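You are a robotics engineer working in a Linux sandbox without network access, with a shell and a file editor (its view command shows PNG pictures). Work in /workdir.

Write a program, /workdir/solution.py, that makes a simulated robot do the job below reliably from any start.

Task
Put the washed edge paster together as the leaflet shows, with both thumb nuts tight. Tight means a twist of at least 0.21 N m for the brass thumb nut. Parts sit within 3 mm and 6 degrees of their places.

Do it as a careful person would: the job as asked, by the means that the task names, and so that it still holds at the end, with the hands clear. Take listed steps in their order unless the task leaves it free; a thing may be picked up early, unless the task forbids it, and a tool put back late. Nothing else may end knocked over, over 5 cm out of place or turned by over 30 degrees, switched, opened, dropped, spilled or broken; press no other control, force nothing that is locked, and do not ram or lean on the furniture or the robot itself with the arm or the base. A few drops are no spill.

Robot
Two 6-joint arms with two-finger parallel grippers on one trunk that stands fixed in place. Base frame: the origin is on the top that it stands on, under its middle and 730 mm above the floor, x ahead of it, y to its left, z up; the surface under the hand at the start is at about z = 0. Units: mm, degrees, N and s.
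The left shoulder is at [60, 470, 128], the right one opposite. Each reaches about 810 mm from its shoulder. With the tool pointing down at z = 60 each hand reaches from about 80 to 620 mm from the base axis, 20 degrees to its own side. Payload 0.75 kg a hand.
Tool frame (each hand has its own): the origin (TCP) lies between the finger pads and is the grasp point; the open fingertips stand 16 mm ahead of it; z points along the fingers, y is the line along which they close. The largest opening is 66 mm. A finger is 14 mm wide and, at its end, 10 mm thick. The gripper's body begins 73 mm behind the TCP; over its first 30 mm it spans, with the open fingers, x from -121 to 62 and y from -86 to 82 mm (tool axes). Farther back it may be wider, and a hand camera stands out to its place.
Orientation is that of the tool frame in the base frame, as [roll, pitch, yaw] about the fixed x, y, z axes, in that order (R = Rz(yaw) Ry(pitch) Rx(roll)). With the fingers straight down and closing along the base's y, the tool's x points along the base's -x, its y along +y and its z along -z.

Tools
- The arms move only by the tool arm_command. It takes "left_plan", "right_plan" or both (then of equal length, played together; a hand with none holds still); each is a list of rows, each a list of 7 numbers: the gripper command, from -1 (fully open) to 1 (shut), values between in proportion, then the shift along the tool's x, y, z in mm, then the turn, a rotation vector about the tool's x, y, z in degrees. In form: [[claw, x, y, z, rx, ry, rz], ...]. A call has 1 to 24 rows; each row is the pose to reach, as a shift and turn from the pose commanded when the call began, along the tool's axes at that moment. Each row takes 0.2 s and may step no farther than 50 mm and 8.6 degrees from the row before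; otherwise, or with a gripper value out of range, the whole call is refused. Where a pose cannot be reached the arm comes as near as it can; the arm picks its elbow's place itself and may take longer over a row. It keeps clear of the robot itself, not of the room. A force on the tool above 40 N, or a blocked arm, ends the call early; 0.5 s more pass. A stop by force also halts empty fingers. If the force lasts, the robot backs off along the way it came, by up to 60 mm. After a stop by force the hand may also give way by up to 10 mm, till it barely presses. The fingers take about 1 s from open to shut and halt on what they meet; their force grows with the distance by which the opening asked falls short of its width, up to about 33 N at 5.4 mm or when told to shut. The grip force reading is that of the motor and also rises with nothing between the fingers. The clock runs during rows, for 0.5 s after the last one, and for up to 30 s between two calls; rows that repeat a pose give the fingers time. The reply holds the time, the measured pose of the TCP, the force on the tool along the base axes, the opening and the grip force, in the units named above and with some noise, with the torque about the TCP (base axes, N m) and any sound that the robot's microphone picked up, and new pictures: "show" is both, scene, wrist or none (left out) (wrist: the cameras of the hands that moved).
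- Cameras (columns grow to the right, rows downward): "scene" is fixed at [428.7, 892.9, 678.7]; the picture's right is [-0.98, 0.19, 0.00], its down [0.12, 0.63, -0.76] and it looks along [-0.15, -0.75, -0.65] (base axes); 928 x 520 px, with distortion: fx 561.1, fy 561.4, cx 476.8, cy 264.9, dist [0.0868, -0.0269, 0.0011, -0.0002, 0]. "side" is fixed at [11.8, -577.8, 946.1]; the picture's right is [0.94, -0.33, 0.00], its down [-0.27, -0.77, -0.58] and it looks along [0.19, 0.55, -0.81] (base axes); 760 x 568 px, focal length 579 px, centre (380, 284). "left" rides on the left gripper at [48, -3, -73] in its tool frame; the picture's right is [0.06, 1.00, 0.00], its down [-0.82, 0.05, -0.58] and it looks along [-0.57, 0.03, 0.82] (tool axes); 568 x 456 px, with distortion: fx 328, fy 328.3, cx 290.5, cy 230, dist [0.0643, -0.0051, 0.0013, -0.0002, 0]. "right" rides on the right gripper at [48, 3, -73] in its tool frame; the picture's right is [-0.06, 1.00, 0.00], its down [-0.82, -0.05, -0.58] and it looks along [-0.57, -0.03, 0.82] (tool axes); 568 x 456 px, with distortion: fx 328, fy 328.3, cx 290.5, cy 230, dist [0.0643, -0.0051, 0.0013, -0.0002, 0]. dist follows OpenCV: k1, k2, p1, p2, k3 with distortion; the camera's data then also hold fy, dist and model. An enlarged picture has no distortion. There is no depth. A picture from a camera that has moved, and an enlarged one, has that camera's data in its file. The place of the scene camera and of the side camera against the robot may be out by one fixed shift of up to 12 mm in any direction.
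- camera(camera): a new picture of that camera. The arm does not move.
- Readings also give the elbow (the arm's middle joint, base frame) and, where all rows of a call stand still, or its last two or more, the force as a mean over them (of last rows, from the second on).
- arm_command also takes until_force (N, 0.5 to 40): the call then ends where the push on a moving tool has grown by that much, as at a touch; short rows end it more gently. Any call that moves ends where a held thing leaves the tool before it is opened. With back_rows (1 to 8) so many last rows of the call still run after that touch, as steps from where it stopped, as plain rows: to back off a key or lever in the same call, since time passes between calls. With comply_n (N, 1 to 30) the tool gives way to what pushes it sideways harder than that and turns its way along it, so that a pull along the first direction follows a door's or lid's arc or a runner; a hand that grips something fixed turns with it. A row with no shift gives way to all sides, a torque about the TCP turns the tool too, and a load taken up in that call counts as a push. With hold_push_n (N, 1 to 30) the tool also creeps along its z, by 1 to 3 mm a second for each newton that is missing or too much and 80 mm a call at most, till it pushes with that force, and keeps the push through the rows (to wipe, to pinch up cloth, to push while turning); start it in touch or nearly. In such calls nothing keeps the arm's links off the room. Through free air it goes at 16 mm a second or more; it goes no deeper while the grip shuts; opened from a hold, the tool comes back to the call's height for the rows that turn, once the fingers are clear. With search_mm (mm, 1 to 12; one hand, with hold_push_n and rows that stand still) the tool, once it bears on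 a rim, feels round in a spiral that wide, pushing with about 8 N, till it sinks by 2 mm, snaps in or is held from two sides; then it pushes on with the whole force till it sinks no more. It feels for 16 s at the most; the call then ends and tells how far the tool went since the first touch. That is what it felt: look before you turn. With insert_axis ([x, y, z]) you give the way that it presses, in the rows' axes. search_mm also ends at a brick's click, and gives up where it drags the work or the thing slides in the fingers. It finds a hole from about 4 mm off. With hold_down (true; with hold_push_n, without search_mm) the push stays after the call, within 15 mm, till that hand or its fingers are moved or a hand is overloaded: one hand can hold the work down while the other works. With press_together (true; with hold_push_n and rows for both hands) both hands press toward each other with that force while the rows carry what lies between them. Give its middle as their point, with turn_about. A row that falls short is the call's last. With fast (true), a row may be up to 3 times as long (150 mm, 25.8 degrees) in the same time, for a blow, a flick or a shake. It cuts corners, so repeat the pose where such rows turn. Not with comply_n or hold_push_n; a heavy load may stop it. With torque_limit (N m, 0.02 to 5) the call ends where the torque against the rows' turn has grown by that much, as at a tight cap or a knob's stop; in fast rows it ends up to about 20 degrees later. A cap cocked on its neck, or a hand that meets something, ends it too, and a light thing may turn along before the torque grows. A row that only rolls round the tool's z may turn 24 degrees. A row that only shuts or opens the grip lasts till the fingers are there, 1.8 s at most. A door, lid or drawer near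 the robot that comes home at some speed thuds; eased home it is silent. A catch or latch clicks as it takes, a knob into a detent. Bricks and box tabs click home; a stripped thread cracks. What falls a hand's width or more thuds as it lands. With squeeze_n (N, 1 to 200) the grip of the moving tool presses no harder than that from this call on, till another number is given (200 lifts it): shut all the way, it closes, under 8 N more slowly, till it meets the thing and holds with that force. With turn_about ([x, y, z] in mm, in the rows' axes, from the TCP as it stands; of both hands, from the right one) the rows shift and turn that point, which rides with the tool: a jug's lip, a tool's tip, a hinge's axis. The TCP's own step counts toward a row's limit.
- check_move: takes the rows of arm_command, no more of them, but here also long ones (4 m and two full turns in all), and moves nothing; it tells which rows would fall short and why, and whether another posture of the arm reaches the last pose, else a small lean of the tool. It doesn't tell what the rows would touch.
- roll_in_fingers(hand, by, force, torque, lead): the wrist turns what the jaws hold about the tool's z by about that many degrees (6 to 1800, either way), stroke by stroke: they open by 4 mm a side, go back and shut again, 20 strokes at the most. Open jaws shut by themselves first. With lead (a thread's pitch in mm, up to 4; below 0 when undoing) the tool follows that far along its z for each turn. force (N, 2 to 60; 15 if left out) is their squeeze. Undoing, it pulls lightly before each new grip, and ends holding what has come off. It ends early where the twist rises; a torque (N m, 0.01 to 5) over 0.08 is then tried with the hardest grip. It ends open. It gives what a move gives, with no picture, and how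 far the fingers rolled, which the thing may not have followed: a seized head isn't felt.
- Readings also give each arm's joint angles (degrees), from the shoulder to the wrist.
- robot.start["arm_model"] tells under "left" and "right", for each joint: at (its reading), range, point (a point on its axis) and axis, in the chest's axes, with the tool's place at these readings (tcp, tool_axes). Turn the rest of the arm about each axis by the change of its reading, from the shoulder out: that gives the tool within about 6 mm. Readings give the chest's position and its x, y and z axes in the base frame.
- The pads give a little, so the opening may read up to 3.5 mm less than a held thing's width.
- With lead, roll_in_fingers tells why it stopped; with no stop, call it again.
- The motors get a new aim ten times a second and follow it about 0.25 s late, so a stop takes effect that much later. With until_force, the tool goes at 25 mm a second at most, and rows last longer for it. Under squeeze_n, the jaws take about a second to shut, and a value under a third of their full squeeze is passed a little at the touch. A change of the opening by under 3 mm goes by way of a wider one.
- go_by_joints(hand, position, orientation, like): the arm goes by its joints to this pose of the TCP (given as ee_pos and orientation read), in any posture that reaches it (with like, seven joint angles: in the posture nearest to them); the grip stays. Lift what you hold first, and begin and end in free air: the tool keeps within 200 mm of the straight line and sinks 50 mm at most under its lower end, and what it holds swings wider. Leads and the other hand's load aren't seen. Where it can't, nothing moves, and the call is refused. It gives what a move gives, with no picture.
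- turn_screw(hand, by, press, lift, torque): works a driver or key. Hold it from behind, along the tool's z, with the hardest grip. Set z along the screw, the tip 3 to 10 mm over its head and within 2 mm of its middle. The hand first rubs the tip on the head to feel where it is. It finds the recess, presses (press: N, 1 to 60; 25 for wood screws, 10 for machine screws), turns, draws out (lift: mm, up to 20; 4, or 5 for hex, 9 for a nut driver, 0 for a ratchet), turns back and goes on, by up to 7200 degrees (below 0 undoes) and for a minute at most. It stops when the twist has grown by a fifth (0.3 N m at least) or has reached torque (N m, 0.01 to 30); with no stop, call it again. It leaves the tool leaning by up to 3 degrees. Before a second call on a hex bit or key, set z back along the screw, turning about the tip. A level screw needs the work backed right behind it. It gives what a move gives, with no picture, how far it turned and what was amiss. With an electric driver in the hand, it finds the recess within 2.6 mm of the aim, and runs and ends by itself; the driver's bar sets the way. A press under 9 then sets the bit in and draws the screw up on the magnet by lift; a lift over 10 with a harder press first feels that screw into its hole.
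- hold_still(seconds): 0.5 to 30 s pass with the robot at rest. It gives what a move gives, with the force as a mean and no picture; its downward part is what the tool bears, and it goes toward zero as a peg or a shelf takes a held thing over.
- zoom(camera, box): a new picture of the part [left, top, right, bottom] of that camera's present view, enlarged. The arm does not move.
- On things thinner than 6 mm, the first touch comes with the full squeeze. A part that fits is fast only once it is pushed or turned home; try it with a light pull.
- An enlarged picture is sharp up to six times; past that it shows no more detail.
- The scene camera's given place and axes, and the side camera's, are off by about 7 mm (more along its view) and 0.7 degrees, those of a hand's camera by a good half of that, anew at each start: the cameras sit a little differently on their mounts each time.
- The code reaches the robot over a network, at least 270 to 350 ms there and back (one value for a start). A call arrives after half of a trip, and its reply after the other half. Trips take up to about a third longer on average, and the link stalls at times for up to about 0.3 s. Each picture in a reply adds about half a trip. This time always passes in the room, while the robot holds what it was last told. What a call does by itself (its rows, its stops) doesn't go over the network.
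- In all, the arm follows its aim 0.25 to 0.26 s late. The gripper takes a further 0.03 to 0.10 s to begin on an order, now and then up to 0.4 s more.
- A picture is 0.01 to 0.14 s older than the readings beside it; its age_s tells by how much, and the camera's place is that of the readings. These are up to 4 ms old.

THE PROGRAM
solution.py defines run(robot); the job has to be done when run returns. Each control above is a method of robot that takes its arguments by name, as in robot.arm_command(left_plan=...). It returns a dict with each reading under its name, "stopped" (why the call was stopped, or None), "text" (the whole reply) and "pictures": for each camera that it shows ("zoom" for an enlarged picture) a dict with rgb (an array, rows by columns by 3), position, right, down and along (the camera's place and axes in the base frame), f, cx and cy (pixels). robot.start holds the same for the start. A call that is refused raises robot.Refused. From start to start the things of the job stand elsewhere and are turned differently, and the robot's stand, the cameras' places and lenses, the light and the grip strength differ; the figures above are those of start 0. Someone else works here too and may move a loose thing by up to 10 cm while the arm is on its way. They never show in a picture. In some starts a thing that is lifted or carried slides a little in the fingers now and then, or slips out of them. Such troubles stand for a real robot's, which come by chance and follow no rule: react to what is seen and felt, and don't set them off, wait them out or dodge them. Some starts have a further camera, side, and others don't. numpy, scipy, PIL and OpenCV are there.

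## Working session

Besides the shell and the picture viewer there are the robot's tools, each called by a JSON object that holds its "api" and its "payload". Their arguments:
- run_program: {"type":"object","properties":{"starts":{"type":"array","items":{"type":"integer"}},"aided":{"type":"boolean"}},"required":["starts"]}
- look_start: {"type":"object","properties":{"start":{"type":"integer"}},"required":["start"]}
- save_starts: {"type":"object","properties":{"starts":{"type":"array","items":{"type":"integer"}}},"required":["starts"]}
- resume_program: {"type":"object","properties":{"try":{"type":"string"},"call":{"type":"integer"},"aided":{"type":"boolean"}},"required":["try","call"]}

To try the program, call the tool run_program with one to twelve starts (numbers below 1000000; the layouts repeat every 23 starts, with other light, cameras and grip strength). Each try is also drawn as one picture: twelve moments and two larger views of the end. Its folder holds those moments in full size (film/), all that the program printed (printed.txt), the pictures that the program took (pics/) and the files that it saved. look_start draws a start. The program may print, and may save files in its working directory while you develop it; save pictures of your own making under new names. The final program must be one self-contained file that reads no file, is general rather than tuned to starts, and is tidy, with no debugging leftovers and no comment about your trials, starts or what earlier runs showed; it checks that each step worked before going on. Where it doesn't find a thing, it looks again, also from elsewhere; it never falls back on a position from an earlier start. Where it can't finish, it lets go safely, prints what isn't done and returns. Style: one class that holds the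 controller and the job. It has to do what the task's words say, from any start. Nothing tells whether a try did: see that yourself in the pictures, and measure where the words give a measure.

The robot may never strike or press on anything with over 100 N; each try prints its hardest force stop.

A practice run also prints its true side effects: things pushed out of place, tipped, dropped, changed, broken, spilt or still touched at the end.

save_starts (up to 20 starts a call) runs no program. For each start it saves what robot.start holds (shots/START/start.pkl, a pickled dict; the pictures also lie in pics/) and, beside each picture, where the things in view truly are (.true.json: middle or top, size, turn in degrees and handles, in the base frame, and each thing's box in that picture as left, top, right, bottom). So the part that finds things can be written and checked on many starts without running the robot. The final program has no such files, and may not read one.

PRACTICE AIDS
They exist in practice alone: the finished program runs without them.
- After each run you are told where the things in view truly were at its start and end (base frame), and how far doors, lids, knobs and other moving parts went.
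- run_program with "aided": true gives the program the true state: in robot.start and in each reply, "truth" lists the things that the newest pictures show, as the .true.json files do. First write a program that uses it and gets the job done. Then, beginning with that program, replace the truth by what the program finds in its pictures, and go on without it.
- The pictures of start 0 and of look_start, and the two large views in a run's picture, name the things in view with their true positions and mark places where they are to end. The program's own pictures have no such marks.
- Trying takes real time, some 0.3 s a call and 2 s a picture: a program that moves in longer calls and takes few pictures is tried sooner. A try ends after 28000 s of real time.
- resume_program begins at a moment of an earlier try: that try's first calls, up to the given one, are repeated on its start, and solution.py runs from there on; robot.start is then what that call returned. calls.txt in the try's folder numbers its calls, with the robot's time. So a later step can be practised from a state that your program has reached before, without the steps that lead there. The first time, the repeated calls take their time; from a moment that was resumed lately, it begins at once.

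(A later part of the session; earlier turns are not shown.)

```bash
cd /workdir; cat src/c_models.py; cat harness.py; cat rebuild.py
```

```text
# ---------------------------------------------------------------- the edge paster and what stands around it

def frame_shape():
    """Origin under the middle of the base plate; x to the right and y to the rear, seen from the label."""
    parts = [block((-105, 105), (-80, 80), (0, 14), "green", 3.0)]

    def wall(xs, ys, top, rounding=0.4):
        parts.append(block(xs, ys, (13.99, top), "green", rounding))

    for side in (-1, 1):
        def across(*values):
            return [side * value for value in values]

        wall(across(71.85, 84.15), (19.9, 41.7), 93, 1.0)
        wall(across(71.85, 84.15), (-25.7, -3.9), 93, 1.0)
        wall(across(71.85, 84.15), (-25.7, 41.7), 34, 1.0)
        parts.append(peg(78 * side, 31, [(92.99, 4), (117.8, 4), (119, 3)], "steel"))
        parts.append(peg(78 * side, -15, [(92.99, 3), (99.8, 3), (101.8, 2)], "steel"))
        wall(across(46.6, 50.6), (-10, 26), 22)
        wall((-30, 30), np.add(8, across(28.1, 32)), 22)
        wall(across(40.6, 45.6), (42.2, 67.6), 26)
        for xs, ys in (((40.5, 44.5), (-73.4, -22.7)), ((53.6, 57.6), (-73.4, -22.7)),
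                       ((40.5, 57.6), (-73.4, -69.6)), ((40.5, 57.6), (-26.6, -22.7))):
            wall(across(*xs), ys, 26)
    wall((-45.6, 45.6), (62.6, 67.6), 26)
    wall((-30, 30), (39.9, 43.4), 22)
    return make_shape(parts, spacing=1.5)


def bearing_shape(colour, floor, height):
    parts = [block((-13, 13), (-11.1, 11.1), (0, floor), colour)]
    for side in (-1, 1):
        cheek = [(5.5, floor - 0.01), (11.1, floor - 0.01), (11.1, height), (7.2, height), (5.5, height - 1.7)]
        parts.append(solid([(x, side * y, z) for x in (-13, 13) for y, z in cheek], colour))
        flange = [(8.3, 0), (13, 0), (13, height), (6.8, height), (6.8, 3)]
        parts += [solid([(end * x, side * y, z) for y in (11.09, 16) for x, z in flange], colour) for end in (-1, 1)]
    return make_shape(parts, spacing=0.5)


def roller_shape(radius, knob):
    parts = [drum([(-94, 5), (101 if knob else 94, 5)], "steel", 16),
             drum([(-64, 6.5), (-62, 8), (62, 8), (64, 6.5)], "steel"),
             drum([(-38, radius - 0.7), (-37.3, radius), (37.3, radius), (38, radius - 0.7)], "steel", 36)]
    if knob:
        parts.append(drum([(100, 24.6), (101.3, 25.9), (112.7, 25.9), (114, 24.6)], "red", 36))
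    return make_shape(parts)


def rounded_outline(half_x, half_y, radius, z):
    corner = circle(radius, 16)
    return np.array([(sx * (half_x - radius) + corner[k % 16, 0], sy * (half_y - radius) + corner[k % 16, 1], z)
                     for first, (sx, sy) in enumerate(((1, 1), (-1, 1), (-1, -1), (1, -1)))
                     for k in range(4 * first, 4 * first + 5)])


def trough_shape():
    return make_shape([solid(np.vstack([rounded_outline(46, 27.5, 2.5, z) for z in (0, 26)]), "white", 0.6)])


def keeper_shape():
    holes = [(np.c_[circle(4.6, 24) + (0, y), np.full(24, z)], "steel") for y in (-23, 23) for z in (0, 12)]
    return make_shape([block((-11, 11), (-36, 36), (0, 12), "steel", 0.3)], holes, 0.7)


def nut_shape():
    parts = [peg(0, 0, [(6, 13.75), (17, 13.75)], "gold", 24), peg(0, 0, [(0, 8.5), (6.01, 8.5)], "gold", 24)]
    return make_shape(parts, [(np.c_[circle(4.25, 24), np.full(24, z)], "gold") for z in (0, 17)], 0.5)


def wiper_shape():
    return make_shape([block((-40, 40), (0, 10), (0, 75), "red", 1.2), block((-40, 40), (0, 18), (0, 14), "red", 1.2),
                       block((-37, 37), (-17.5, 0.01), (35, 39), "red", 0.5)])


def feed_table_shape():
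    legs = [block((45 * side, 53 * side), (-27, 15), (0, 56), "gold", 0.5) for side in (-1, 1)]
    return make_shape([block((-53, 53), (-27, 27), (50, 56), "gold", 0.5),
                       block((-4, 4), (-27, 11), (50, 78), "gold", 0.5)] + legs)


def cradle_shape():
    parts = [block((-75, 75), (-62, 62), (0, 8.5), "wood", 0.3)]
    for xs in ((-57.5, -47.5), (47.5, 57.5)):
        parts.append(block(xs, (-59, 59), (8.49, 26), "wood"))
        parts += [block(xs, ys, (25.99, 36), "wood") for ys in ((-59, -46), (-27, -12), (12, 27), (46, 59))]
    return make_shape(parts, spacing=1.5)


def leaflet_shape():
    board = [(x, y, z) for x in (-210, 210) for y, z in ((-96.5, 3), (-93, 0), (46.5, 262), (43, 265))]
    stand = [(x, y, z) for x in (-204, 204) for y, z in ((-90, 0), (46, 255), (96, 0))]
    return make_shape([solid(board, "paper"), solid(stand)], spacing=3.0, coarse=15.0)


def open_tips_shape():
    """The outline of the wide open fingertips, exact as the hand's own camera sees it."""
    corners = ((8.5, 32.95, 16), (-1.4, 32.45, 16), (-1.4, 32.95, 16), (18.1, 52, -30), (-16.3, 36.3, -30))
    shape = make_shape([solid([(x, side * y, z) for x, y, z in corners], "black") for side in (-1, 1)], spacing=0.5)
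    shape.edge = Record(**{name: rows[shape.edge.point[:, 2] > -29] for name, rows in vars(shape.edge).items()})
    return shape


def finger_solids(opening, sections):
    """A solid for each finger; sections lists (z, the span in x, the span in y from the pad outward)."""
    return [solid([(x, side * (opening / 2 + y), z) for z, xs, ys in sections for x in xs for y in ys])
            for side in (-1, 1)]


@functools.lru_cache(maxsize=None)
def finger_shape(opening):
    """Both fingers as the hand's camera sees them, opened by a whole number of millimetres."""
    front = ((FINGERTIP, (-1.5, 8.5), (0, 1.2)), (-30, (-18, 18.1), (3.4, 19)), (-44, (-25, 21), (4.5, 23)))
    root = ((-44, (-25, 25.5), (5.5, 26.5)), (-59, (-27, 27), (6.5, 26.5)), (-74, (-22, 22), (7, 26.5)))
    return make_shape(finger_solids(opening, front) + finger_solids(opening, root))


@functools.lru_cache(maxsize=None)
def hand_shape(opening):
    rail = [(a * x, b * y, z) for x, y in ((22, 80), (31, 15)) for a in (-1, 1) for b in (-1, 1) for z in (-74, -108)]
    housing = ((-121, -102), (-100, -89), (-28, -103), (-28, -125), (-118, -138))
    camera = ((52, -68), (30, -76), (30, -86), (53, -92), (64, -81))
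    finger = ((FINGERTIP, (-7, 8.5), (0, 10)), (-47, (-26, 27), (4.7, 26.5)), (-74, (-22, 22), (6.5, 26.5)))
    return make_shape(finger_solids(opening, finger) + [
        solid(rail), solid([(x, y, z) for x, z in housing for y in (-23, 23)]),
        solid([(x, y, z) for x, z in camera for y in (-10, 10)]), block((-34, 34), (-42, 42), (-235, -108))],
        coarse=6.0)


def grasps_round(point, axis, width, bite=6.0, cost=0.0, across=2.5):
    """Grasps that close along the axis on the point, from every side; the fingertips pass it by bite."""
    side = np.roll(axis, 1)
    level = np.eye(4)
    level[:3] = np.c_[np.cross(axis, side), axis, side, point]
    return [(level @ turn(Y, angle) @ turn(Z, flip) @ shift(-across, 0, bite - FINGERTIP), width, cost)
            for angle in range(0, 360, 10) for flip in (0, 180)]


def resting_poses(shape, centre, twins):
    """The different ways in which a shape with this centre of mass can lie on the table, upright first."""
    planes, downs, rests = faces_and_edges(shape.corners)[0], [], []
    for plane in planes[np.argsort(planes[:, 2])]:
        down, height = plane[:3], plane[:3] @ centre + plane[3]
        stable = (planes[:, :3] @ (centre - height * down) + planes[:, 3]).max() < 1e-3
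        if stable and height > -60 and all((twins[:, :3, :3] @ down @ other).max() < 0.985 for other in downs):
            axis = np.cross(down, -Z) if abs(down[2]) < 0.9999 else X
            downs.append(down)
            rests.append(shift(z=-plane[3]) @ turn(unit(axis), np.degrees(np.arccos(np.clip(-down[2], -1, 1)))))
    return rests


def make_kind(name, shape, colour, centre=(0, 0, 0), grasps=(), twins=(np.eye(4),), round_about=None, mark=None,
              yaws=None, sure=0.42):
    """twins are the turns that lay the part onto itself; round_about is the axis of a round part; mark is a
    point amid its colour; sure is the quality from which a fit is believed."""
    kind = Record(name=name, shape=shape, colour=colour, twins=np.array(twins), round_about=round_about, yaws=yaws,
                  sure=sure, centre=np.array(centre, float), mark=np.array(mark or centre, float), rests=[np.eye(4)],
                  grasps=())
    if grasps:
        kind.grasps, kind.widths, kind.costs = (np.array(column) for column in zip(*grasps))
        kind.rests = resting_poses(shape, kind.centre, kind.twins)
    return kind


def make_thing(kind, pose, sought=False):
    """One thing on the table. seat is its place in the frame once it is there; done, that it was seen to sit right;
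    sought, that its pose comes from a search for it alone."""
    return Record(kind=kind, pose=pose, seat=None, done=False, tight=False, resets=0, sought=sought)


FINGERTIP, PAD_MIDDLE = 16.0, 2.5
HALF_TURNS = [np.eye(4), turn(Z, 180)]
ROLLS = [turn(X, angle) for angle in range(0, 360, 10)]

FRAME = make_kind("frame", frame_shape(), "green", (0, 0, 14))
CRADLE = make_kind("cradle", cradle_shape(), "wood", (0, 0, 9), twins=HALF_TURNS)
LEAFLET = make_kind("leaflet", leaflet_shape(), "paper", (0, -82, 30), yaws=(-110, -70))
TROUGH = make_kind(
    "trough", trough_shape(), "white", (0, 0, 10),
    grasps_round((0, 0, 20), Y, 55) + grasps_round((15, 0, 11), Y, 55, 5, 2.0)
    + grasps_round((0, 25, 13), Z, 26, 7, 3.0), HALF_TURNS, sure=0.6)
BRASS_BEARING = make_kind(
    "brass bearing", bearing_shape("gold", 12.5, 24), "gold", (0, 0, 11),
    grasps_round((0, 0, 9), X, 26, 5) + grasps_round((0, 10, 14), X, 26, 5, 4.0)
    + grasps_round((9, 0, 12), Y, 32, 5, 3.0), HALF_TURNS)
BLUE_BEARING = make_kind(
    "blue bearing", bearing_shape("blue", 22.5, 34), "blue", (0, 0, 15),
    grasps_round((0, 0, 19), X, 26, 5) + grasps_round((0, 10, 27), X, 26, 5, 1.0)
    + grasps_round((9, 0, 17), Y, 32, 5, 3.0), HALF_TURNS)
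STEEL_ROLLER = make_kind(
    "steel roller", roller_shape(18, True), "red", (10, 0, 0),
    grasps_round((10, 0, 0), Y, 36, 7.5) + grasps_round((28, 0, 0), Y, 36, 7.5, 2.0)
    + grasps_round((-12, 0, 0), Y, 36, 7.5, 3.0) + grasps_round((51, 0, 0), Y, 16, 7, 5.0), ROLLS, X, (107, 0, 0))
RUBBER_ROLLER = make_kind(
    "rubber roller", roller_shape(15, False), "steel", (0, 0, 0),
    grasps_round((0, 0, 0), Y, 30, 8) + grasps_round((28, 0, 0), Y, 30, 8, 2.0)
    + grasps_round((51, 0, 0), Y, 16, 7, 5.0),
    [half @ roll for half in HALF_TURNS for roll in ROLLS], X, sure=0.53)
KEEPER = make_kind(
    "keeper plate", keeper_shape(), "steel", (0, 0, 6),
    grasps_round((0, 0, 6), X, 22, 3) + grasps_round((0, 22, 8), X, 22, 3, 3.0)
    + grasps_round((2, 10, 6), Z, 12, 4, 3.0),
    HALF_TURNS + [shift(z=12) @ turn(axis, 180) for axis in (X, Y)], sure=0.62)
NUT = make_kind(
    "thumb nut", nut_shape(), "gold", (0, 0, 10),
    grasps_round((0, 0, 11), X, 27.5, 5, across=0.0) + grasps_round((0, 0, 7.5), X, 27.5, 3.5, 3.0, 0.0),
    [turn(Z, angle) for angle in range(0, 360, 15)], Z)
FEED_TABLE = make_kind(
    "feed table", feed_table_shape(), "gold", (0, -3, 43),
    grasps_round((0, -5, 66), X, 8, 7) + grasps_round((0, -18, 68), X, 8, 6, 2.0)
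    + [grasp for side in (-1, 1) for grasp in grasps_round((49 * side, -12, 25), X, 8, 6, 3.0)
       + grasps_round((35 * side, 0, 53), Y, 54, 6, 3.0)])
WIPER = make_kind(
    "wiper", wiper_shape(), "red", (0, 5, 34),
    grasps_round((0, 5, 64), Y, 10, 8) + [
        grasp for side in (-1, 1) for grasp in grasps_round((22 * side, 5, 64), Y, 10, 8, 2.0)
        + grasps_round((18 * side, -10, 37), Z, 4, 4, 3.0) + grasps_round((18 * side, 15.5, 7), Z, 14, 3, 3.0)
        + grasps_round((18 * side, 17.5, 7), Z, 14, 2, 5.0)])

# The leaflet's steps: the part, its places in the frame, and the height of its origin where it first meets the frame.
STEPS = [(TROUGH, [(0, 8, 14)], 22),
         (BRASS_BEARING, [(-78, 8, 34), (78, 8, 34)], 93),
         (STEEL_ROLLER, [(0, 8, 51.5)], 64),
         (BLUE_BEARING, [(-78, 8, 58), (78, 8, 58)], 93),
         (RUBBER_ROLLER, [(0, 8, 85.5)], 98),
         (KEEPER, [(-78, 8, 93), (78, 8, 93)], 119),
         (NUT, [(-78, 31, 112), (78, 31, 112)], 119),
         (FEED_TABLE, [(0, -42, 14)], 26),
         (WIPER, [(0, 44, 14)], 26)]
# Where a part does not go in, it is tried again at these offsets: across the fingers, and from finger to finger.
TRIALS = [[(0, 0), (-1.2, 0), (1.2, 0)], [(0, 0), (-0.6, 0.9), (0.6, -0.9)], [(-0.6, -0.9), (0.6, 0.9), (-2.2, 0)],
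          [(0, 0), (2.2, 0), (-1.6, 1.6)], [(-1.6, -1.6), (1.6, 1.6), (1.6, -1.6)]]
# A nut drops to its place above, and is screwed down from there onto the keeper plate.
KEEPER_TOP, THREAD_PITCH, TIGHT = 105.0, 1.5, 0.21
# How many there are of each kind, in the order in which they are best told apart.
STOCK = [(LEAFLET, 1), (CRADLE, 1), (FEED_TABLE, 1), (WIPER, 1), (STEEL_ROLLER, 1), (BLUE_BEARING, 2), (NUT, 2),
         (BRASS_BEARING, 2), (TROUGH, 1), (RUBBER_ROLLER, 1), (KEEPER, 2)]

PEDESTAL = make_shape([solid([(x, y, z) for x, y in circle(108, 16)[1::2] for z in (-128, -119)]),
                       peg(0, 0, [(-119, 72), (-45, 72)], sides=12), peg(0, 0, [(-45, 62), (35, 55)], sides=12),
                       block((-215, -60), (-55, 55), (-128, -60))], coarse=12.0)
UPPER_ARM = make_shape([block((-22, 22), (-22, 22), (30, 290)), block((-30, 85), (-48, 48), (270, 330))], coarse=12.0)
MAST = make_shape([peg(0, 0, [(0, 49), (58, 49)], sides=12), peg(0, 0, [(58, 35), (95, 35)], sides=12),
                   solid([(x + a, b, z) for x, z in ((-10, 95), (-145, 600)) for a, b in circle(28, 8)])], coarse=12.0)
# Where leaflets may stand. The hands never look from there, and keep out of it until the job's own has been found.
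BACK_OF_TABLE = make_shape(
    [solid([(x, y, z) for y in (-1000, 1000) for x, z in ((440, 0), (570, 275), (800, 275), (800, 0))])], coarse=25.0)
OPEN_TIPS = open_tips_shape()
exec(open('/workdir/t13.py').read().split("if __name__")[0])
import traceback,io,contextlib,builtins
KINDS={k.name:k for k in NAMES.values()}
def said(r): return ' '.join(l for l in r['text'].split('\n') if not l.startswith(('stops so far','t:','left_','right_','chest','left joints','right joints')))
class Wrap:
    def __init__(s,robot,n=0): s.r=robot;s.start=robot.start;s.Refused=robot.Refused;s.n=n;s.t=0;s.last=None;s.log=open('replies.txt','w');s.truth={};s.checks=0
    def __getattr__(s,name):
        def call(**k):
            s.checks+=name=='check_move'
            if s.n-s.checks>CAP[0] or s.checks>1500: raise KeyError('cap')
            r=getattr(s.r,name)(**k);s.n+=1;s.last=r
            h='left' if ('left_plan' in k or k.get('hand')=='left') else 'right'
            if 't' in r:
                s.t=r['t'];s.log.write(f"{s.n} {name} t={r['t']} {h} pos={r[h+'_ee_pos']} F={r[h+'_wrist_force']} op={r[h+'_opening']} gf={r[h+'_grasp_force']} stop={r['stopped']} "+said(r)+'\n');s.log.flush()
                if said(r).strip(): print('   SAID',s.n,said(r))
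            if r.get('truth'): s.log.write(f"{s.n} truth "+json.dumps([{k:v for k,v in t.items() if k not in('box','size')} for t in r['truth']])+'\n')
            return r
        return call
_fit=fit_shape;_count=[0]
def fit_shape(views,shape,guess,spread,*a,**k):
    f=_fit(views,shape,guess,spread,*a,**k)
    if not QUIET[0] and len(views)==1:
        v,cam,scr=views[0];_count[0]+=1;print(f'[{_count[0]}]',end='')
        if not hasattr(v,'file'):
            v.file=f'img{_count[0]:03d}.jpg';cv2.imwrite('f/'+v.file,np.ascontiguousarray(v.rgb[:,:,::-1]),[1,97])
        pickle.dump((dict(file=v.file,focal=v.focal,centre=v.centre,dist=v.dist,size=v.size,white=v.white),cam,[(name_of(s),p,m) for s,p,m in scr],name_of(shape),guess,spread,f.pose),open(f'f/fit{_count[0]:03d}.pkl','wb'))
    return f
QUIET=[False];CAP=[1300]
FIXED={'tips':OPEN_TIPS,'mast':MAST,'pedestal':PEDESTAL,**{n:k.shape for n,k in KINDS.items()}}
def name_of(shape):
    for n,s in FIXED.items():
        if s is shape:return n
    return round(2*shape.solids[1].corners[0,1])
def shape_named(n): return FIXED[n] if n in FIXED else finger_shape(n)
class Saver(pickle.Pickler):
    def persistent_id(s,o):
        if isinstance(o,Record):
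            for n,k in KINDS.items():
                if k is o:return n
        for n,k in FIXED.items():
            if k is o:return 'shape '+n
class Loader(pickle.Unpickler):
    def persistent_load(s,n): return FIXED[n[6:]] if n.startswith('shape ') else KINDS[n]
def save_state(job,tag):
    for a in job.arms: a.lens=Record(**{k:v for k,v in vars(a.lens).items() if k in('focal','centre','dist','size')})
    Saver(open(f'f/state{job.robot.n}.pkl','wb')).dump(({k:v for k,v in vars(job).items() if k not in('robot','troubles')},job.robot.n))
    print(f'== call {job.robot.n} t={job.robot.t} {tag}',flush=True)
def load_state(robot,f):
    d,n=Loader(open(f,'rb')).load();job=EdgePasterJob.__new__(EdgePasterJob);vars(job).update(d)
    if robot: job.robot=Wrap(robot,n);job.troubles=(RuntimeError,ValueError,robot.Refused)
    return job
def load_fit(f):
    d,cam,scr,name,guess,spread,pose=pickle.load(open(f,'rb'));rgb=cv2.imread(os.path.dirname(f)+'/'+d['file'])[:,:,::-1].copy()
    v=make_view(dict(rgb=rgb,right=X,down=Y,along=Z,position=np.zeros(3),f=d['focal'][0],fy=d['focal'][1],cx=d['centre'][0]+.5,cy=d['centre'][1]+.5,dist=d['dist']),d['white'])
    return Record(view=v,cam=cam,screens=[(shape_named(n),p,m) for n,p,m in scr],shape=shape_named(name),name=name,guess=guess,spread=spread,pose=pose)
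def show(d,pose,scale=2,crop=True):
    b=inv(d.cam);return overlay(d.view,[(d.shape,b@pose,[(s,b@p,m) for s,p,m in d.screens])],scale,crop)
def refit(d,**k): return _fit([(d.view,d.cam,d.screens)],d.shape,d.guess,d.spread,**k)
def side_by_side(ims,f='v/a.jpg',h=None):
    h=h or max(i.shape[0] for i in ims);cv2.imwrite(f,np.hstack([cv2.resize(i,None,fx=h/i.shape[0],fy=h/i.shape[0])[:h] for i in ims]),[1,90])
_follow=EdgePasterJob.follow;JLOG=[]
def _logged(self,arm,path,*a,**k):
    before=(arm.reading.copy(),arm.aim.copy(),arm.leaning.copy());_follow(self,arm,path,*a,**k)
    JLOG.append((arm.hand,*before,arm.intent.copy(),arm.reading.copy(),arm.aim.copy(),arm.leaning.copy(),None if not arm.load else arm.load.kind.name))
EdgePasterJob.follow=_logged
_advance=EdgePasterJob.advance
def _adv(self,kind,*a):
    save_state(self,kind.name);return _advance(self,kind,*a)
EdgePasterJob.advance=_adv
def drive(robot,state=None,body=None):
    os.makedirs('f',exist_ok=True);t0=time.time();c0=time.process_time()
    open('f/src.py','w').write(''.join(open(f).read() for f in sorted(glob.glob('/workdir/src/*.py'))))
    with open('log.txt','w',buffering=1) as log,contextlib.redirect_stdout(log):
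        try:
            if state:
                job=load_state(robot,state);job.survey=lambda:True
                _s=save_state
                globals()['save_state']=lambda job,tag:(vars(job).pop('survey',None),_s(job,tag))
            else: job=EdgePasterJob(Wrap(robot))
            body(job) if body else job.run()
        except Exception: traceback.print_exc(file=log)
    pickle.dump(JLOG,open('f/jlog.pkl','wb'))
    lines=open('log.txt').read().split('\n')
    print('\n'.join([l[:150] for l in lines if l.startswith(('Trouble','The '))][:8]+[l for l in lines[-4:] if l and not l.startswith(('Trouble','The ',' ','[','=='))]),f'\nreal {time.time()-t0:.0f} cpu {time.process_time()-c0:.0f} calls {job.robot.n}')
def load_shots(run,job,first=0,last=9999,opening=66):
    out=[];d=glob.glob(f'/workdir/runs/{run}*')[0]
    calls=[int(l.split()[0]) for l in open(d+'/calls.txt') if l.split()[-1]=='camera']
    files=sorted([f for f in glob.glob(d+'/pics/*.png') if not os.path.basename(f).startswith('000')],key=lambda f:int(os.path.basename(f).split('_')[0]))
    for n,f in zip(calls[-len(files):],files):
        h=os.path.basename(f)[:-4].split('_')[1]
        if first<=n<=last:
            arm=job.arms[h=='right'];view=make_view(load_pic(f))
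            out.append(place_shot(Record(view=view,arm=arm,joints=solve_joints(arm.drawn_shoulder,view.pose@inv(arm.drawn_mount)),opening=opening,n=n)))
    return out
def sheet(shots,items,cols=4,width=1900,f='v/a.jpg'):
    fs=[]
    for s in shots:
        b=inv(s.camera);cv2.imwrite(f'/workdir/v/{s.n}.png',overlay(s.view,[(sh,b@p,[]) for sh,p in items],1.0,False));fs.append(f'v/{s.n}.png')
    os.system(f'cd /workdir; python3 mont.py {f} {cols} {width} '+' '.join(fs))
exec(open('/workdir/harness.py').read())
QUIET[0]=True
def rebuild(run,start,circles,last):
    """job state after the survey of an unaided run; circles: call numbers of the last picture of each circle"""
    st=pickle.load(open(f'shots/{start}/start.pkl','rb'));job=EdgePasterJob(Record(start=st,Refused=KeyError))
    shots=load_shots(run,job,0,last);it=iter(shots)
    job.look_around=lambda *a:it
    pose=job.find_frame(shots[0].arm,[]);del job.look_around
    job.frame=make_thing(FRAME,pose);job.things=[job.frame];sightings=[]
    for c in circles:
        six=[s for s in shots if s.n<=c][-6:];job.calibrate(six[0].arm,six,sightings)
    shots=[place_shot(s) for s in shots];job.take_stock(shots,STOCK,0)
    return job,shots
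if __name__=='__main__':
    job,shots=rebuild(sys.argv[1],int(sys.argv[2]),eval(sys.argv[3]),int(sys.argv[4]))
    os.makedirs(f'runs/{sys.argv[1]}/f',exist_ok=True);os.chdir(f'runs/{sys.argv[1]}');job.robot=Record(n=0,t=0);save_state(job,'')
```

```bash
cd /workdir; cat src/e_plan.py
```

```text
# ---------------------------------------------------------------- planning

WIDE_OPEN, NUT_OPENING = 66, 42
CRUISE_HEIGHT, PUSH = 140.0, 60.0


def raised(pose, height):
    return shift(z=height) @ pose


def lifted(arm, tool, height):
    """The tool on its way up from this pose: straight up, but close to its own pedestal backward and then outward."""
    offset = tool[:2, 3] - arm.shoulder[:2, 3]
    lack = max(180 - np.linalg.norm(offset), 0)
    backward = min(height, 22, lack / 2) * tool[:2, 2] / min(tool[2, 2], -0.6)
    return shift(*backward + np.clip(height - 22, 0, lack) * unit(offset), height) @ tool


def lowest_point(shape, pose):
    return (shape.corners @ pose[2, :3]).min() + pose[2, 3]


def highest_point(shape, pose):
    return (shape.corners @ pose[2, :3]).max() + pose[2, 3]


def gap_to(obstacles, shape, pose, far=30.0):
    return min([gap_between(shape, pose, *obstacle, far) for obstacle in obstacles], default=far)


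def own_gap(arm, joints, shape, pose):
    """The gap between a shape that this arm carries and its own upper arm."""
    return gap_between(shape, pose, UPPER_ARM, link_poses(arm.shoulder, joints + arm.zeros)[1])


def ways_to_hold(kind, pose):
    """The grasps that come from above and keep off the table: their indices, their twins' and the tool's poses."""
    tools = pose @ kind.twins[:, None] @ kind.grasps
    tilts = np.degrees(np.arccos(np.clip(-tools[..., 2, 2], -1, 1)))
    twins, grasps = np.nonzero((tilts < 67) & (np.abs(tools[..., 2, 1]) < 0.45))
    tools = tools[twins, grasps]
    floor = np.array([lowest_point(hand_shape(approach_opening(kind, grasp)), tool)
                      for grasp, tool in zip(grasps, tools)])
    costs = (tilts[twins, grasps] / 30) ** 2 + (tools[:, 2, 1] / 0.2) ** 2 + np.exp(-floor / 1.0) + (
        0.5 * kind.costs[grasps])
    keep = floor > 0.3
    return Record(grasps=grasps[keep], twins=twins[keep], tools=tools[keep], costs=costs[keep],
                  tilts=tilts[twins, grasps][keep])


def approach_opening(kind, grasp):
    return int(np.clip(kind.widths[grasp] + 14, 26, WIDE_OPEN))


def release_opening(kind, grasp):
    return int(max(kind.widths[grasp] + 5, 18))


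def reach_costs(arm, tools, stroke):
    """The strain of holding the tool there and of lifting it straight up by stroke."""
    return (strain(arm, joints_for(arm, tools)) + strain(arm, joints_for(arm, shift(z=stroke) @ tools))) / 2


def room_cost(arm, tool, opening, obstacles, least):
    """A cost for coming down on this tool pose near the obstacles; infinite where the gap falls under least."""
    hand, gap = hand_shape(opening), 30.0
    for height in (0, 12, 30, 60, 100):
        joints = lean_into_reach(arm, lifted(arm, tool, height))
        if joints is None:
            return np.inf
        pose = tool_at(arm, joints)
        gap = min(gap, gap_to(obstacles, hand, pose, 15.0), own_gap(arm, joints, hand, pose) - 15)
        if gap < least:
            return np.inf
    return 1.5 * np.exp(-(gap - least) / 3)


def toward_body(arm, tool, opening):
    """The level way to the robot's own body if the hand comes down close to that here, else None."""
    for shape, pose, near in ((PEDESTAL, arm.shoulder, 44), (MAST, np.eye(4), 20)):
        if any(gap_between(hand_shape(opening), lifted(arm, tool, height), shape, pose, near) < near
               for height in (0, 40, 80)):
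            return unit((pose - tool)[:3, 3] * (1, 1, 0))
    return None


def clear_of_body(arm, tool, opening):
    return toward_body(arm, tool, opening) is None


def make_stop(arm, kind, pose, obstacles, permits=clear_of_body, shunned=(), stroke=10.0, seat=False):
    """A place where an arm may take or leave a part, with the cost of each way to hold it there.

    permits tells whether the robot allows a pose of the tool; shunned are poses of the tool that brought trouble."""
    ways = ways_to_hold(kind, pose)
    bounds = ways.costs + reach_costs(arm, ways.tools, stroke) + seat * (ways.tilts / 30) ** 4
    for tool in shunned:
        apart = inv(tool) @ ways.tools
        bounds += 2.5 * (np.linalg.norm(apart[:, :3, 3], axis=1) < 15) * (np.trace(apart, axis1=1, axis2=2) > 3.75)
    return Record(arm=arm, kind=kind, pose=pose, obstacles=obstacles, permits=permits, seat=seat, ways=ways,
                  bounds=bounds, known={})


def best_way(stop, grasp):
    """The least cost of this grasp at the stop, and the pose of the part (one of its twins) that goes with it."""
    if grasp not in stop.known:
        kind, best = stop.kind, (np.inf, None)
        opening = (release_opening if stop.seat else approach_opening)(kind, grasp)
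        rows = np.flatnonzero(stop.ways.grasps == grasp)
        if gap_between(hand_shape(release_opening(kind, grasp)), kind.grasps[grasp], kind.shape, np.eye(4)) > 0.8:
            for row in rows[np.argsort(stop.bounds[rows])]:
                if stop.bounds[row] >= best[0]:
                    break
                cost = stop.bounds[row] + room_cost(stop.arm, stop.ways.tools[row], opening, stop.obstacles,
                                                    0.7 if stop.seat else 2.0)
                if cost < best[0] and stop.permits(stop.arm, stop.ways.tools[row], opening):
                    best = cost, stop.pose @ kind.twins[stop.ways.twins[row]]
        stop.known[grasp] = best
    return stop.known[grasp]


def least_bounds(stop):
    bounds = np.full(len(stop.kind.grasps), np.inf)
    np.minimum.at(bounds, stop.ways.grasps, stop.bounds)
    return bounds


def best_move(source, target):
    """The best grasp to take a part from one stop to another with the same arm, or None."""
    bounds, best = least_bounds(source) + least_bounds(target), None
    for grasp in np.argsort(bounds):
        if bounds[grasp] >= (best.cost if best else np.inf):
            break
        take_cost, take = best_way(source, grasp)
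        leave_cost, leave = best_way(target, grasp) if take is not None else (np.inf, None)
        if take_cost + leave_cost < (best.cost if best else np.inf):
            best = Record(arm=source.arm, grasp=grasp, take=take, leave=leave, cost=take_cost + leave_cost,
                          into_frame=target.seat)
    return best


def grasp_costs(stop):
    return np.array([best_way(stop, grasp)[0] if np.isfinite(bound) else np.inf
                     for grasp, bound in enumerate(least_bounds(stop))])


def least_cost(stop, most):
    bounds = least_bounds(stop)
    for grasp in np.argsort(bounds):
        if bounds[grasp] < most:
            most = min(most, best_way(stop, grasp)[0])
    return most


def free_spots(kind, obstacles):
    """Places on the table between the arms where the part may be put down."""
    spots = np.array([(x, y, 0.0) for x in range(70, 520, 30) for y in range(-330, 331, 30)])
    room = np.full(len(spots), 60.0)
    for shape, pose in obstacles:
        for height in (3, 20):
            room = np.minimum(room, -depth_inside(shape, carry(inv(pose), spots + height * Z)))
    return spots[room > min(np.sort(kind.shape.high - kind.shape.low)[1] / 2 + 15, 50)]


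def righting_rests(kind, pose):
    """The ways to lie on the table, one move from this pose, that are the fewest further moves from upright."""
    holds = [set(ways_to_hold(kind, rest).grasps) for rest in kind.rests]
    here, level = set(ways_to_hold(kind, pose).grasps), [0]
    for _ in kind.rests:
        near = [kind.rests[k] for k in level if len(holds[k] & here) > 1]
        if near:
            return near
        level = [k for k, hold in enumerate(holds) if any(len(hold & holds[j]) > 1 for j in level)]
    return []


def relay_moves(sources, targets, obstacles, rests):
    """The first move of the best way by a stop on the table, for a change of hand or of the side that is up.

    Without targets, the best move to any stop with one of these rests."""
    kind = sources[0].kind
    first, last = ([grasp_costs(stop) for stop in stops] for stops in (sources, targets))
    spots, options = free_spots(kind, obstacles), []
    places = np.array([shift(*spot) @ turn(Z, yaw) for spot in spots for yaw in range(0, 360, 20)])
    for rest in rests:
        rest = shift(*-carry(rest, kind.centre) * (1, 1, 0)) @ rest
        ways = ways_to_hold(kind, rest)
        totals = np.full((2, len(places)), np.inf)
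        for total, stops, costs in zip(totals, (sources, targets), (first, last)):
            for stop, cost in zip(stops, costs):
                there = cost[ways.grasps] + ways.costs
                rows = [row for row in np.argsort(there)[:40] if np.isfinite(there[row])]
                if rows:
                    reach = reach_costs(stop.arm, places[:, None] @ ways.tools[rows], 10.0)
                    np.minimum(total, (there[rows] + reach).min(axis=1), out=total)
        bounds = (totals.sum(axis=0) if targets else totals[0]) + carry(rest, kind.centre)[2] / 40
        options += [(bounds[i], places[i] @ rest) for i in np.argsort(bounds)[:600] if np.isfinite(bounds[i])]
    best, tried = None, 0
    for bound, pose in sorted(options, key=lambda option: option[0]):
        if best and (bound >= best.cost or tried > 12):
            break
        gap = gap_to(obstacles, kind.shape, pose)
        if gap < 14:
            continue
        tried += 1
        stops = [make_stop(source.arm, kind, pose, obstacles) for source in sources]
        there = cheapest(best_move(source, stop) for source, stop in zip(sources, stops))
        onward = there
        if there and targets:
            onward = cheapest(best_move(stop, target) for stop, target in zip(stops, targets))
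        if onward:
            there.cost += onward.cost + 2 * np.exp(-(gap - 14) / 6)
            best = cheapest([best, there])
    return best


def stop_anywhere(arm, kind, rest):
    """A stop that stands for any free place where the part lies this way."""
    ways = ways_to_hold(kind, rest)
    return Record(arm=arm, kind=kind, seat=False, ways=ways, bounds=ways.costs,
                  known={grasp: (ways.costs[ways.grasps == grasp].min(), rest) for grasp in ways.grasps})


def righting_move(sources, obstacles):
    """A move that lays a part nearer to upright on a free place, or else to where that can be done next; or None."""
    kind, pose = sources[0].kind, sources[0].pose
    rests = righting_rests(kind, pose)
    return relay_moves(sources, [], obstacles, rests) or cheapest(
        relay_moves(sources, [stop_anywhere(source.arm, kind, rest) for source in sources], obstacles,
                    [laid_down(kind, pose)]) for rest in rests)


def cheapest(moves):
    return min((move for move in moves if move), key=lambda move: move.cost, default=None)


def laid_down(kind, pose):
    """The way to lie on the table that is turned least from this pose, with the centre over the origin."""
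    rests = (np.array(kind.rests)[:, None] @ kind.twins).reshape(-1, 4, 4)
    rest = rests[np.argmax(rests[:, 2, :3] @ pose[2, :3])]
    rest = turn(Z, yaw_of(pose @ inv(rest))) @ rest
    return shift(*-carry(rest, kind.centre) * (1, 1, 0)) @ rest


def resting_place(arm, obstacles):
    """A free place, near the hand, where the load can be put down as it is held."""
    kind, in_hand = arm.load.kind, arm.load.in_hand
    held, opening = tool_at(arm, arm.reading) @ in_hand, release_opening(kind, arm.load.grasp)
    rests = [laid_down(kind, pose) for pose in (held, arm.load.origin)]
    poses = np.array([shift(*spot) @ turn(Z, yaw) @ rest
                      for spot in free_spots(kind, obstacles) for yaw in range(0, 360, 30) for rest in rests])
    tools = poses @ inv(in_hand)
    distances = np.linalg.norm(poses[:, :2, 3] - held[:2, 3], axis=1)
    costs = reach_costs(arm, tools, 30.0) + distances / 200 + 2 * tools[:, 2, 2]
    for least in (30, 14):
        for k in np.argsort(costs)[:np.isfinite(costs).sum()]:
            if (gap_to(obstacles, kind.shape, poses[k]) >= least and clear_of_body(arm, tools[k], opening)
                    and np.isfinite(room_cost(arm, tools[k], opening, obstacles, least / 5))):
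                return poses[k]
    raise RuntimeError(f"there is no place to put the {kind.name} down")


def push_prospect(arms, kind, pose, way, obstacles):
    """A cost for pushing a part this way, on and on, until a hand can take it well."""
    cost, least = np.inf, min(gap_to(obstacles, kind.shape, pose), 5) - 1
    for length in np.arange(1, 13) * PUSH / 3:
        there = shift(*way * length) @ pose
        if gap_to(obstacles, kind.shape, there) < least:
            break
        if length % PUSH == 0:
            grasp = min(least_cost(make_stop(arm, kind, there, obstacles), 12.0) for arm in arms)
            cost = min(cost, grasp + length / PUSH + np.linalg.norm(there[:2, 3] - (250, 0)) / 200)
    return cost


def plan_push(arms, kind, pose, obstacles, permits):
    """The best way to slide a part toward a hand's reach with shut fingers, from behind it or pressing on its top.

    Gives an arm, where its tool starts, the stroke, and by how many mm it presses down."""
    hand, centre, foot, options = hand_shape(0), carry(pose, kind.centre), max(lowest_point(kind.shape, pose), 0), []
    attitudes = [turn(Z, bearing) @ turn(Y, slant) @ turn(Z, roll) @ DOWN for slant in (0, 25, 45)
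                 for bearing in range(0, 360 if slant else 1, 30) for roll in range(0, 360, 30)]
    attitudes = np.array([raised(tool, -lowest_point(hand, tool)) for tool in attitudes])
    attitudes[:, :2, 3] = -FINGERTIP * attitudes[:, :2, 2]
    outline, top = carry(pose, kind.shape.wire) - centre, highest_point(kind.shape, pose)
    for way in circle(1.0, 16) @ np.eye(2, 3):
        if kind.round_about is X and abs(way @ pose[:3, 0]) < 0.9:
            continue
        span, stroke = outline[np.abs(outline @ np.cross(Z, way)) < 14] @ way, way * (PUSH + 8)
        prospect = push_prospect(arms, kind, pose, way, obstacles)
        for along, height, press, cost in ((span.min() - 16, foot + 2.5, 0, 0), (0, top, 4.5, 4),
                                           (span.max() - 7, top, 4.5, 6)):
            starts = shift(*(centre + along * way)[:2], height) @ attitudes
            for arm in arms:
                costs = reach_costs(arm, starts, 10.0) + reach_costs(arm, shift(*stroke) @ starts, 10.0)
                costs += prospect + cost + (3 + 2 * press) * (1 + starts[:, 2, 2])
                options += [Record(arm=arm, start=starts[k], stroke=stroke, press=press, cost=costs[k])
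                            for k in np.flatnonzero(np.isfinite(costs))]
    asked = 0
    for push in sorted(options, key=lambda option: option.cost):
        if push.press:
            for _ in range(5):
                push.start = raised(push.start, -gap_between(hand, push.start, kind.shape, pose))
        elif not np.isfinite(room_cost(push.arm, push.start, 0, [(kind.shape, pose)], 3.0)):
            continue
        tools = [shift(*push.stroke * share) @ push.start for share in (0, 0.5, 1)]
        if (lowest_point(hand, push.start) > push.press + 2
                and all(np.isfinite(room_cost(push.arm, tool, 0, obstacles, 3.0)) for tool in tools)):
            if all(permits(push.arm, tool, 0) for tool in tools):
                return push
            asked += 1
            if asked > 600:
                break
    return None


def between(start, end, step=6.0):
    count = int(np.abs(end - start).max() / step) + 1
    return [start + (end - start) * (k + 1) / count for k in range(count)]


def paced(arm, path, pace):
    """The path cut into rows of at most pace mm and 7.5 degrees. It starts, ends and nears the table gently."""
    tools = np.array([tool_pose(arm.drawn_shoulder, joints) for joints in path])
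    steps = np.array([to_step(inv(a) @ b) for a, b in zip(tools, tools[1:])])
    pace = np.where((tools[1:, 2, 3] < 170) & (np.diff(tools[:, 2, 3]) < -3), min(pace, 14.0), pace)
    lengths = np.maximum(np.linalg.norm(steps[:, :3], axis=1) / pace, np.linalg.norm(steps[:, 3:], axis=1) / 7.5)
    lengths[0] = max(lengths[0], 0.5)
    along = np.r_[0, np.cumsum(lengths + 1e-6)]
    speeds = np.ones(int(along[-1]) + (3 if along[-1] > 3 else 1))
    if along[-1] > 3:
        speeds[[0, 1, -2, -1]] = 0.3, 0.7, 0.7, 0.3
    marks = np.cumsum(speeds) * along[-1] / speeds.sum()
    return np.transpose([np.interp(marks, along, column) for column in path.T])


def carried_shapes(arm, joints):
    tool = tool_at(arm, joints)
    shapes = [(hand_shape(round(arm.opening)), tool)]
    return shapes + [(arm.load.kind.shape, tool @ arm.load.in_hand)] if arm.load else shapes


def underside(arm, joints):
    return min(lowest_point(*carried) for carried in carried_shapes(arm, joints))


def climb(arm, joints, height):
    """A path up from these joints until the hand and its load are all above this height."""
    path, tool = [joints], tool_at(arm, joints)
    for rise in np.arange(10.0, 400.0, 10.0):
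        if underside(arm, path[-1]) >= height:
            break
        higher = lean_into_reach(arm, lifted(arm, tool, rise))
        if higher is None:
            break
        path.append(higher)
    return path


def path_gap(arm, path, obstacles):
    return min(min(gap_to(obstacles, *carried), own_gap(arm, joints, *carried), underside(arm, joints) - 90)
               for joints in path for carried in carried_shapes(arm, joints))


def find_route(arm, goal, obstacles):
    """A path of joint angles to the goal: up, across above everything on the table, and down."""
    routes = []
    for height, tuck in ((0, 0), (CRUISE_HEIGHT, 0), (180, 0), (180, 0.4), (230, 0.8)):
        up, down = climb(arm, arm.reading, height), climb(arm, goal, height)[::-1]
        corners = [up[-1]] + [end + tuck * (TUCKED - end) * (0, 1, 1, 1, 1, 0) for end in (up[-1], down[0])] + [down[0]]
        across = [joints for start, end in zip(corners, corners[1:]) if np.any(start != end)
                  for joints in between(start, end)]
        gap = path_gap(arm, [up[-1]] + across, obstacles)
        routes.append((gap, up[1:] + across + down[1:]))
        if gap >= (16 if height else 28):
            return routes[-1][1]
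    gap, route = max(routes, key=lambda option: option[0])
    if gap < 4:
        raise RuntimeError(f"the {arm.hand} hand finds no free way")
    return route


TUCKED = np.array([0.0, -20.0, 100.0, 0.0, 90.0, 0.0])


def looking_postures(arm, targets, distances, slants):
    """All postures on a grid that put a target in the free, upper middle of the hand's picture, and their tools."""
    tools = np.array([turn(Z, bearing) @ turn(Y, slant) @ shift(z=distance) @ DOWN @ turn(Z, roll) @ turn(X, -14)
                      for distance, slant in itertools.product(distances, slants)
                      for bearing in range(0, 360 if slant else 1, 30) for roll in range(0, 360, 30)]) @ inv(arm.mount)
    tools = np.concatenate([shift(*target) @ tools for target in targets])
    joints = joints_for(arm, tools)
    keep = (strain(arm, joints) < 0.9) & (joints[:, 2] > 38) & (tools[:, 2, 2] < -0.5) & (tools[:, 2, 3] > 175)
    return joints[keep], tools[keep]


def first_free(arm, postures, obstacles):
    """The first of these postures in which the open hand is well clear of everything, or None."""
    hand, obstacles = hand_shape(WIDE_OPEN), obstacles + [(BACK_OF_TABLE, np.eye(4))]
    for joints in postures:
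        tool = tool_at(arm, joints)
        if gap_to(obstacles, hand, tool) > 25 and own_gap(arm, joints, hand, tool) > 25:
            return joints
    return None


def sight(arm, cameras, places):
    """How well, from 0 to 1, the hand's camera shows each place from each of these poses."""
    fingers = cv2.dilate(outline_mask(arm.lens, finger_shape(WIDE_OPEN), inv(arm.mount)), np.ones((31, 31)))
    seen = np.float32((places - cameras[:, None, :3, 3]) @ cameras[:, :3, :3])
    pixels = project(arm.lens, seen)
    return (in_picture(arm.lens, pixels, 15) & (sample(fingers, pixels) == 0)) * np.minimum(
        460 / np.linalg.norm(seen, axis=2), 1) ** 4


def next_view(arm, places, wanted, distance, obstacles):
    """The posture that shows most of what is still wanted at the places, or None if little is to be gained."""
    rng = np.random.default_rng(0)
    places, wanted = places[wanted > 0.2], wanted[wanted > 0.2]
    if not len(places):
        return None
    postures, tools = looking_postures(arm, rng.permutation(places)[:25], (distance,), (0, 22))
    if not len(postures):
        return None
    gain = np.minimum(sight(arm, tools @ arm.mount, places), wanted).sum(axis=1)
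    merit = gain / (1 + strain(arm, postures) / 2 + np.abs(postures - arm.reading).max(axis=1) / 400)
    return first_free(arm, [postures[k] for k in np.argsort(-merit)[:200] if gain[k] > 4], obstacles)


TABLE = np.array([(x, y, 15.0) for x in range(0, 601, 30) for y in range(-630, 631, 30)])
```

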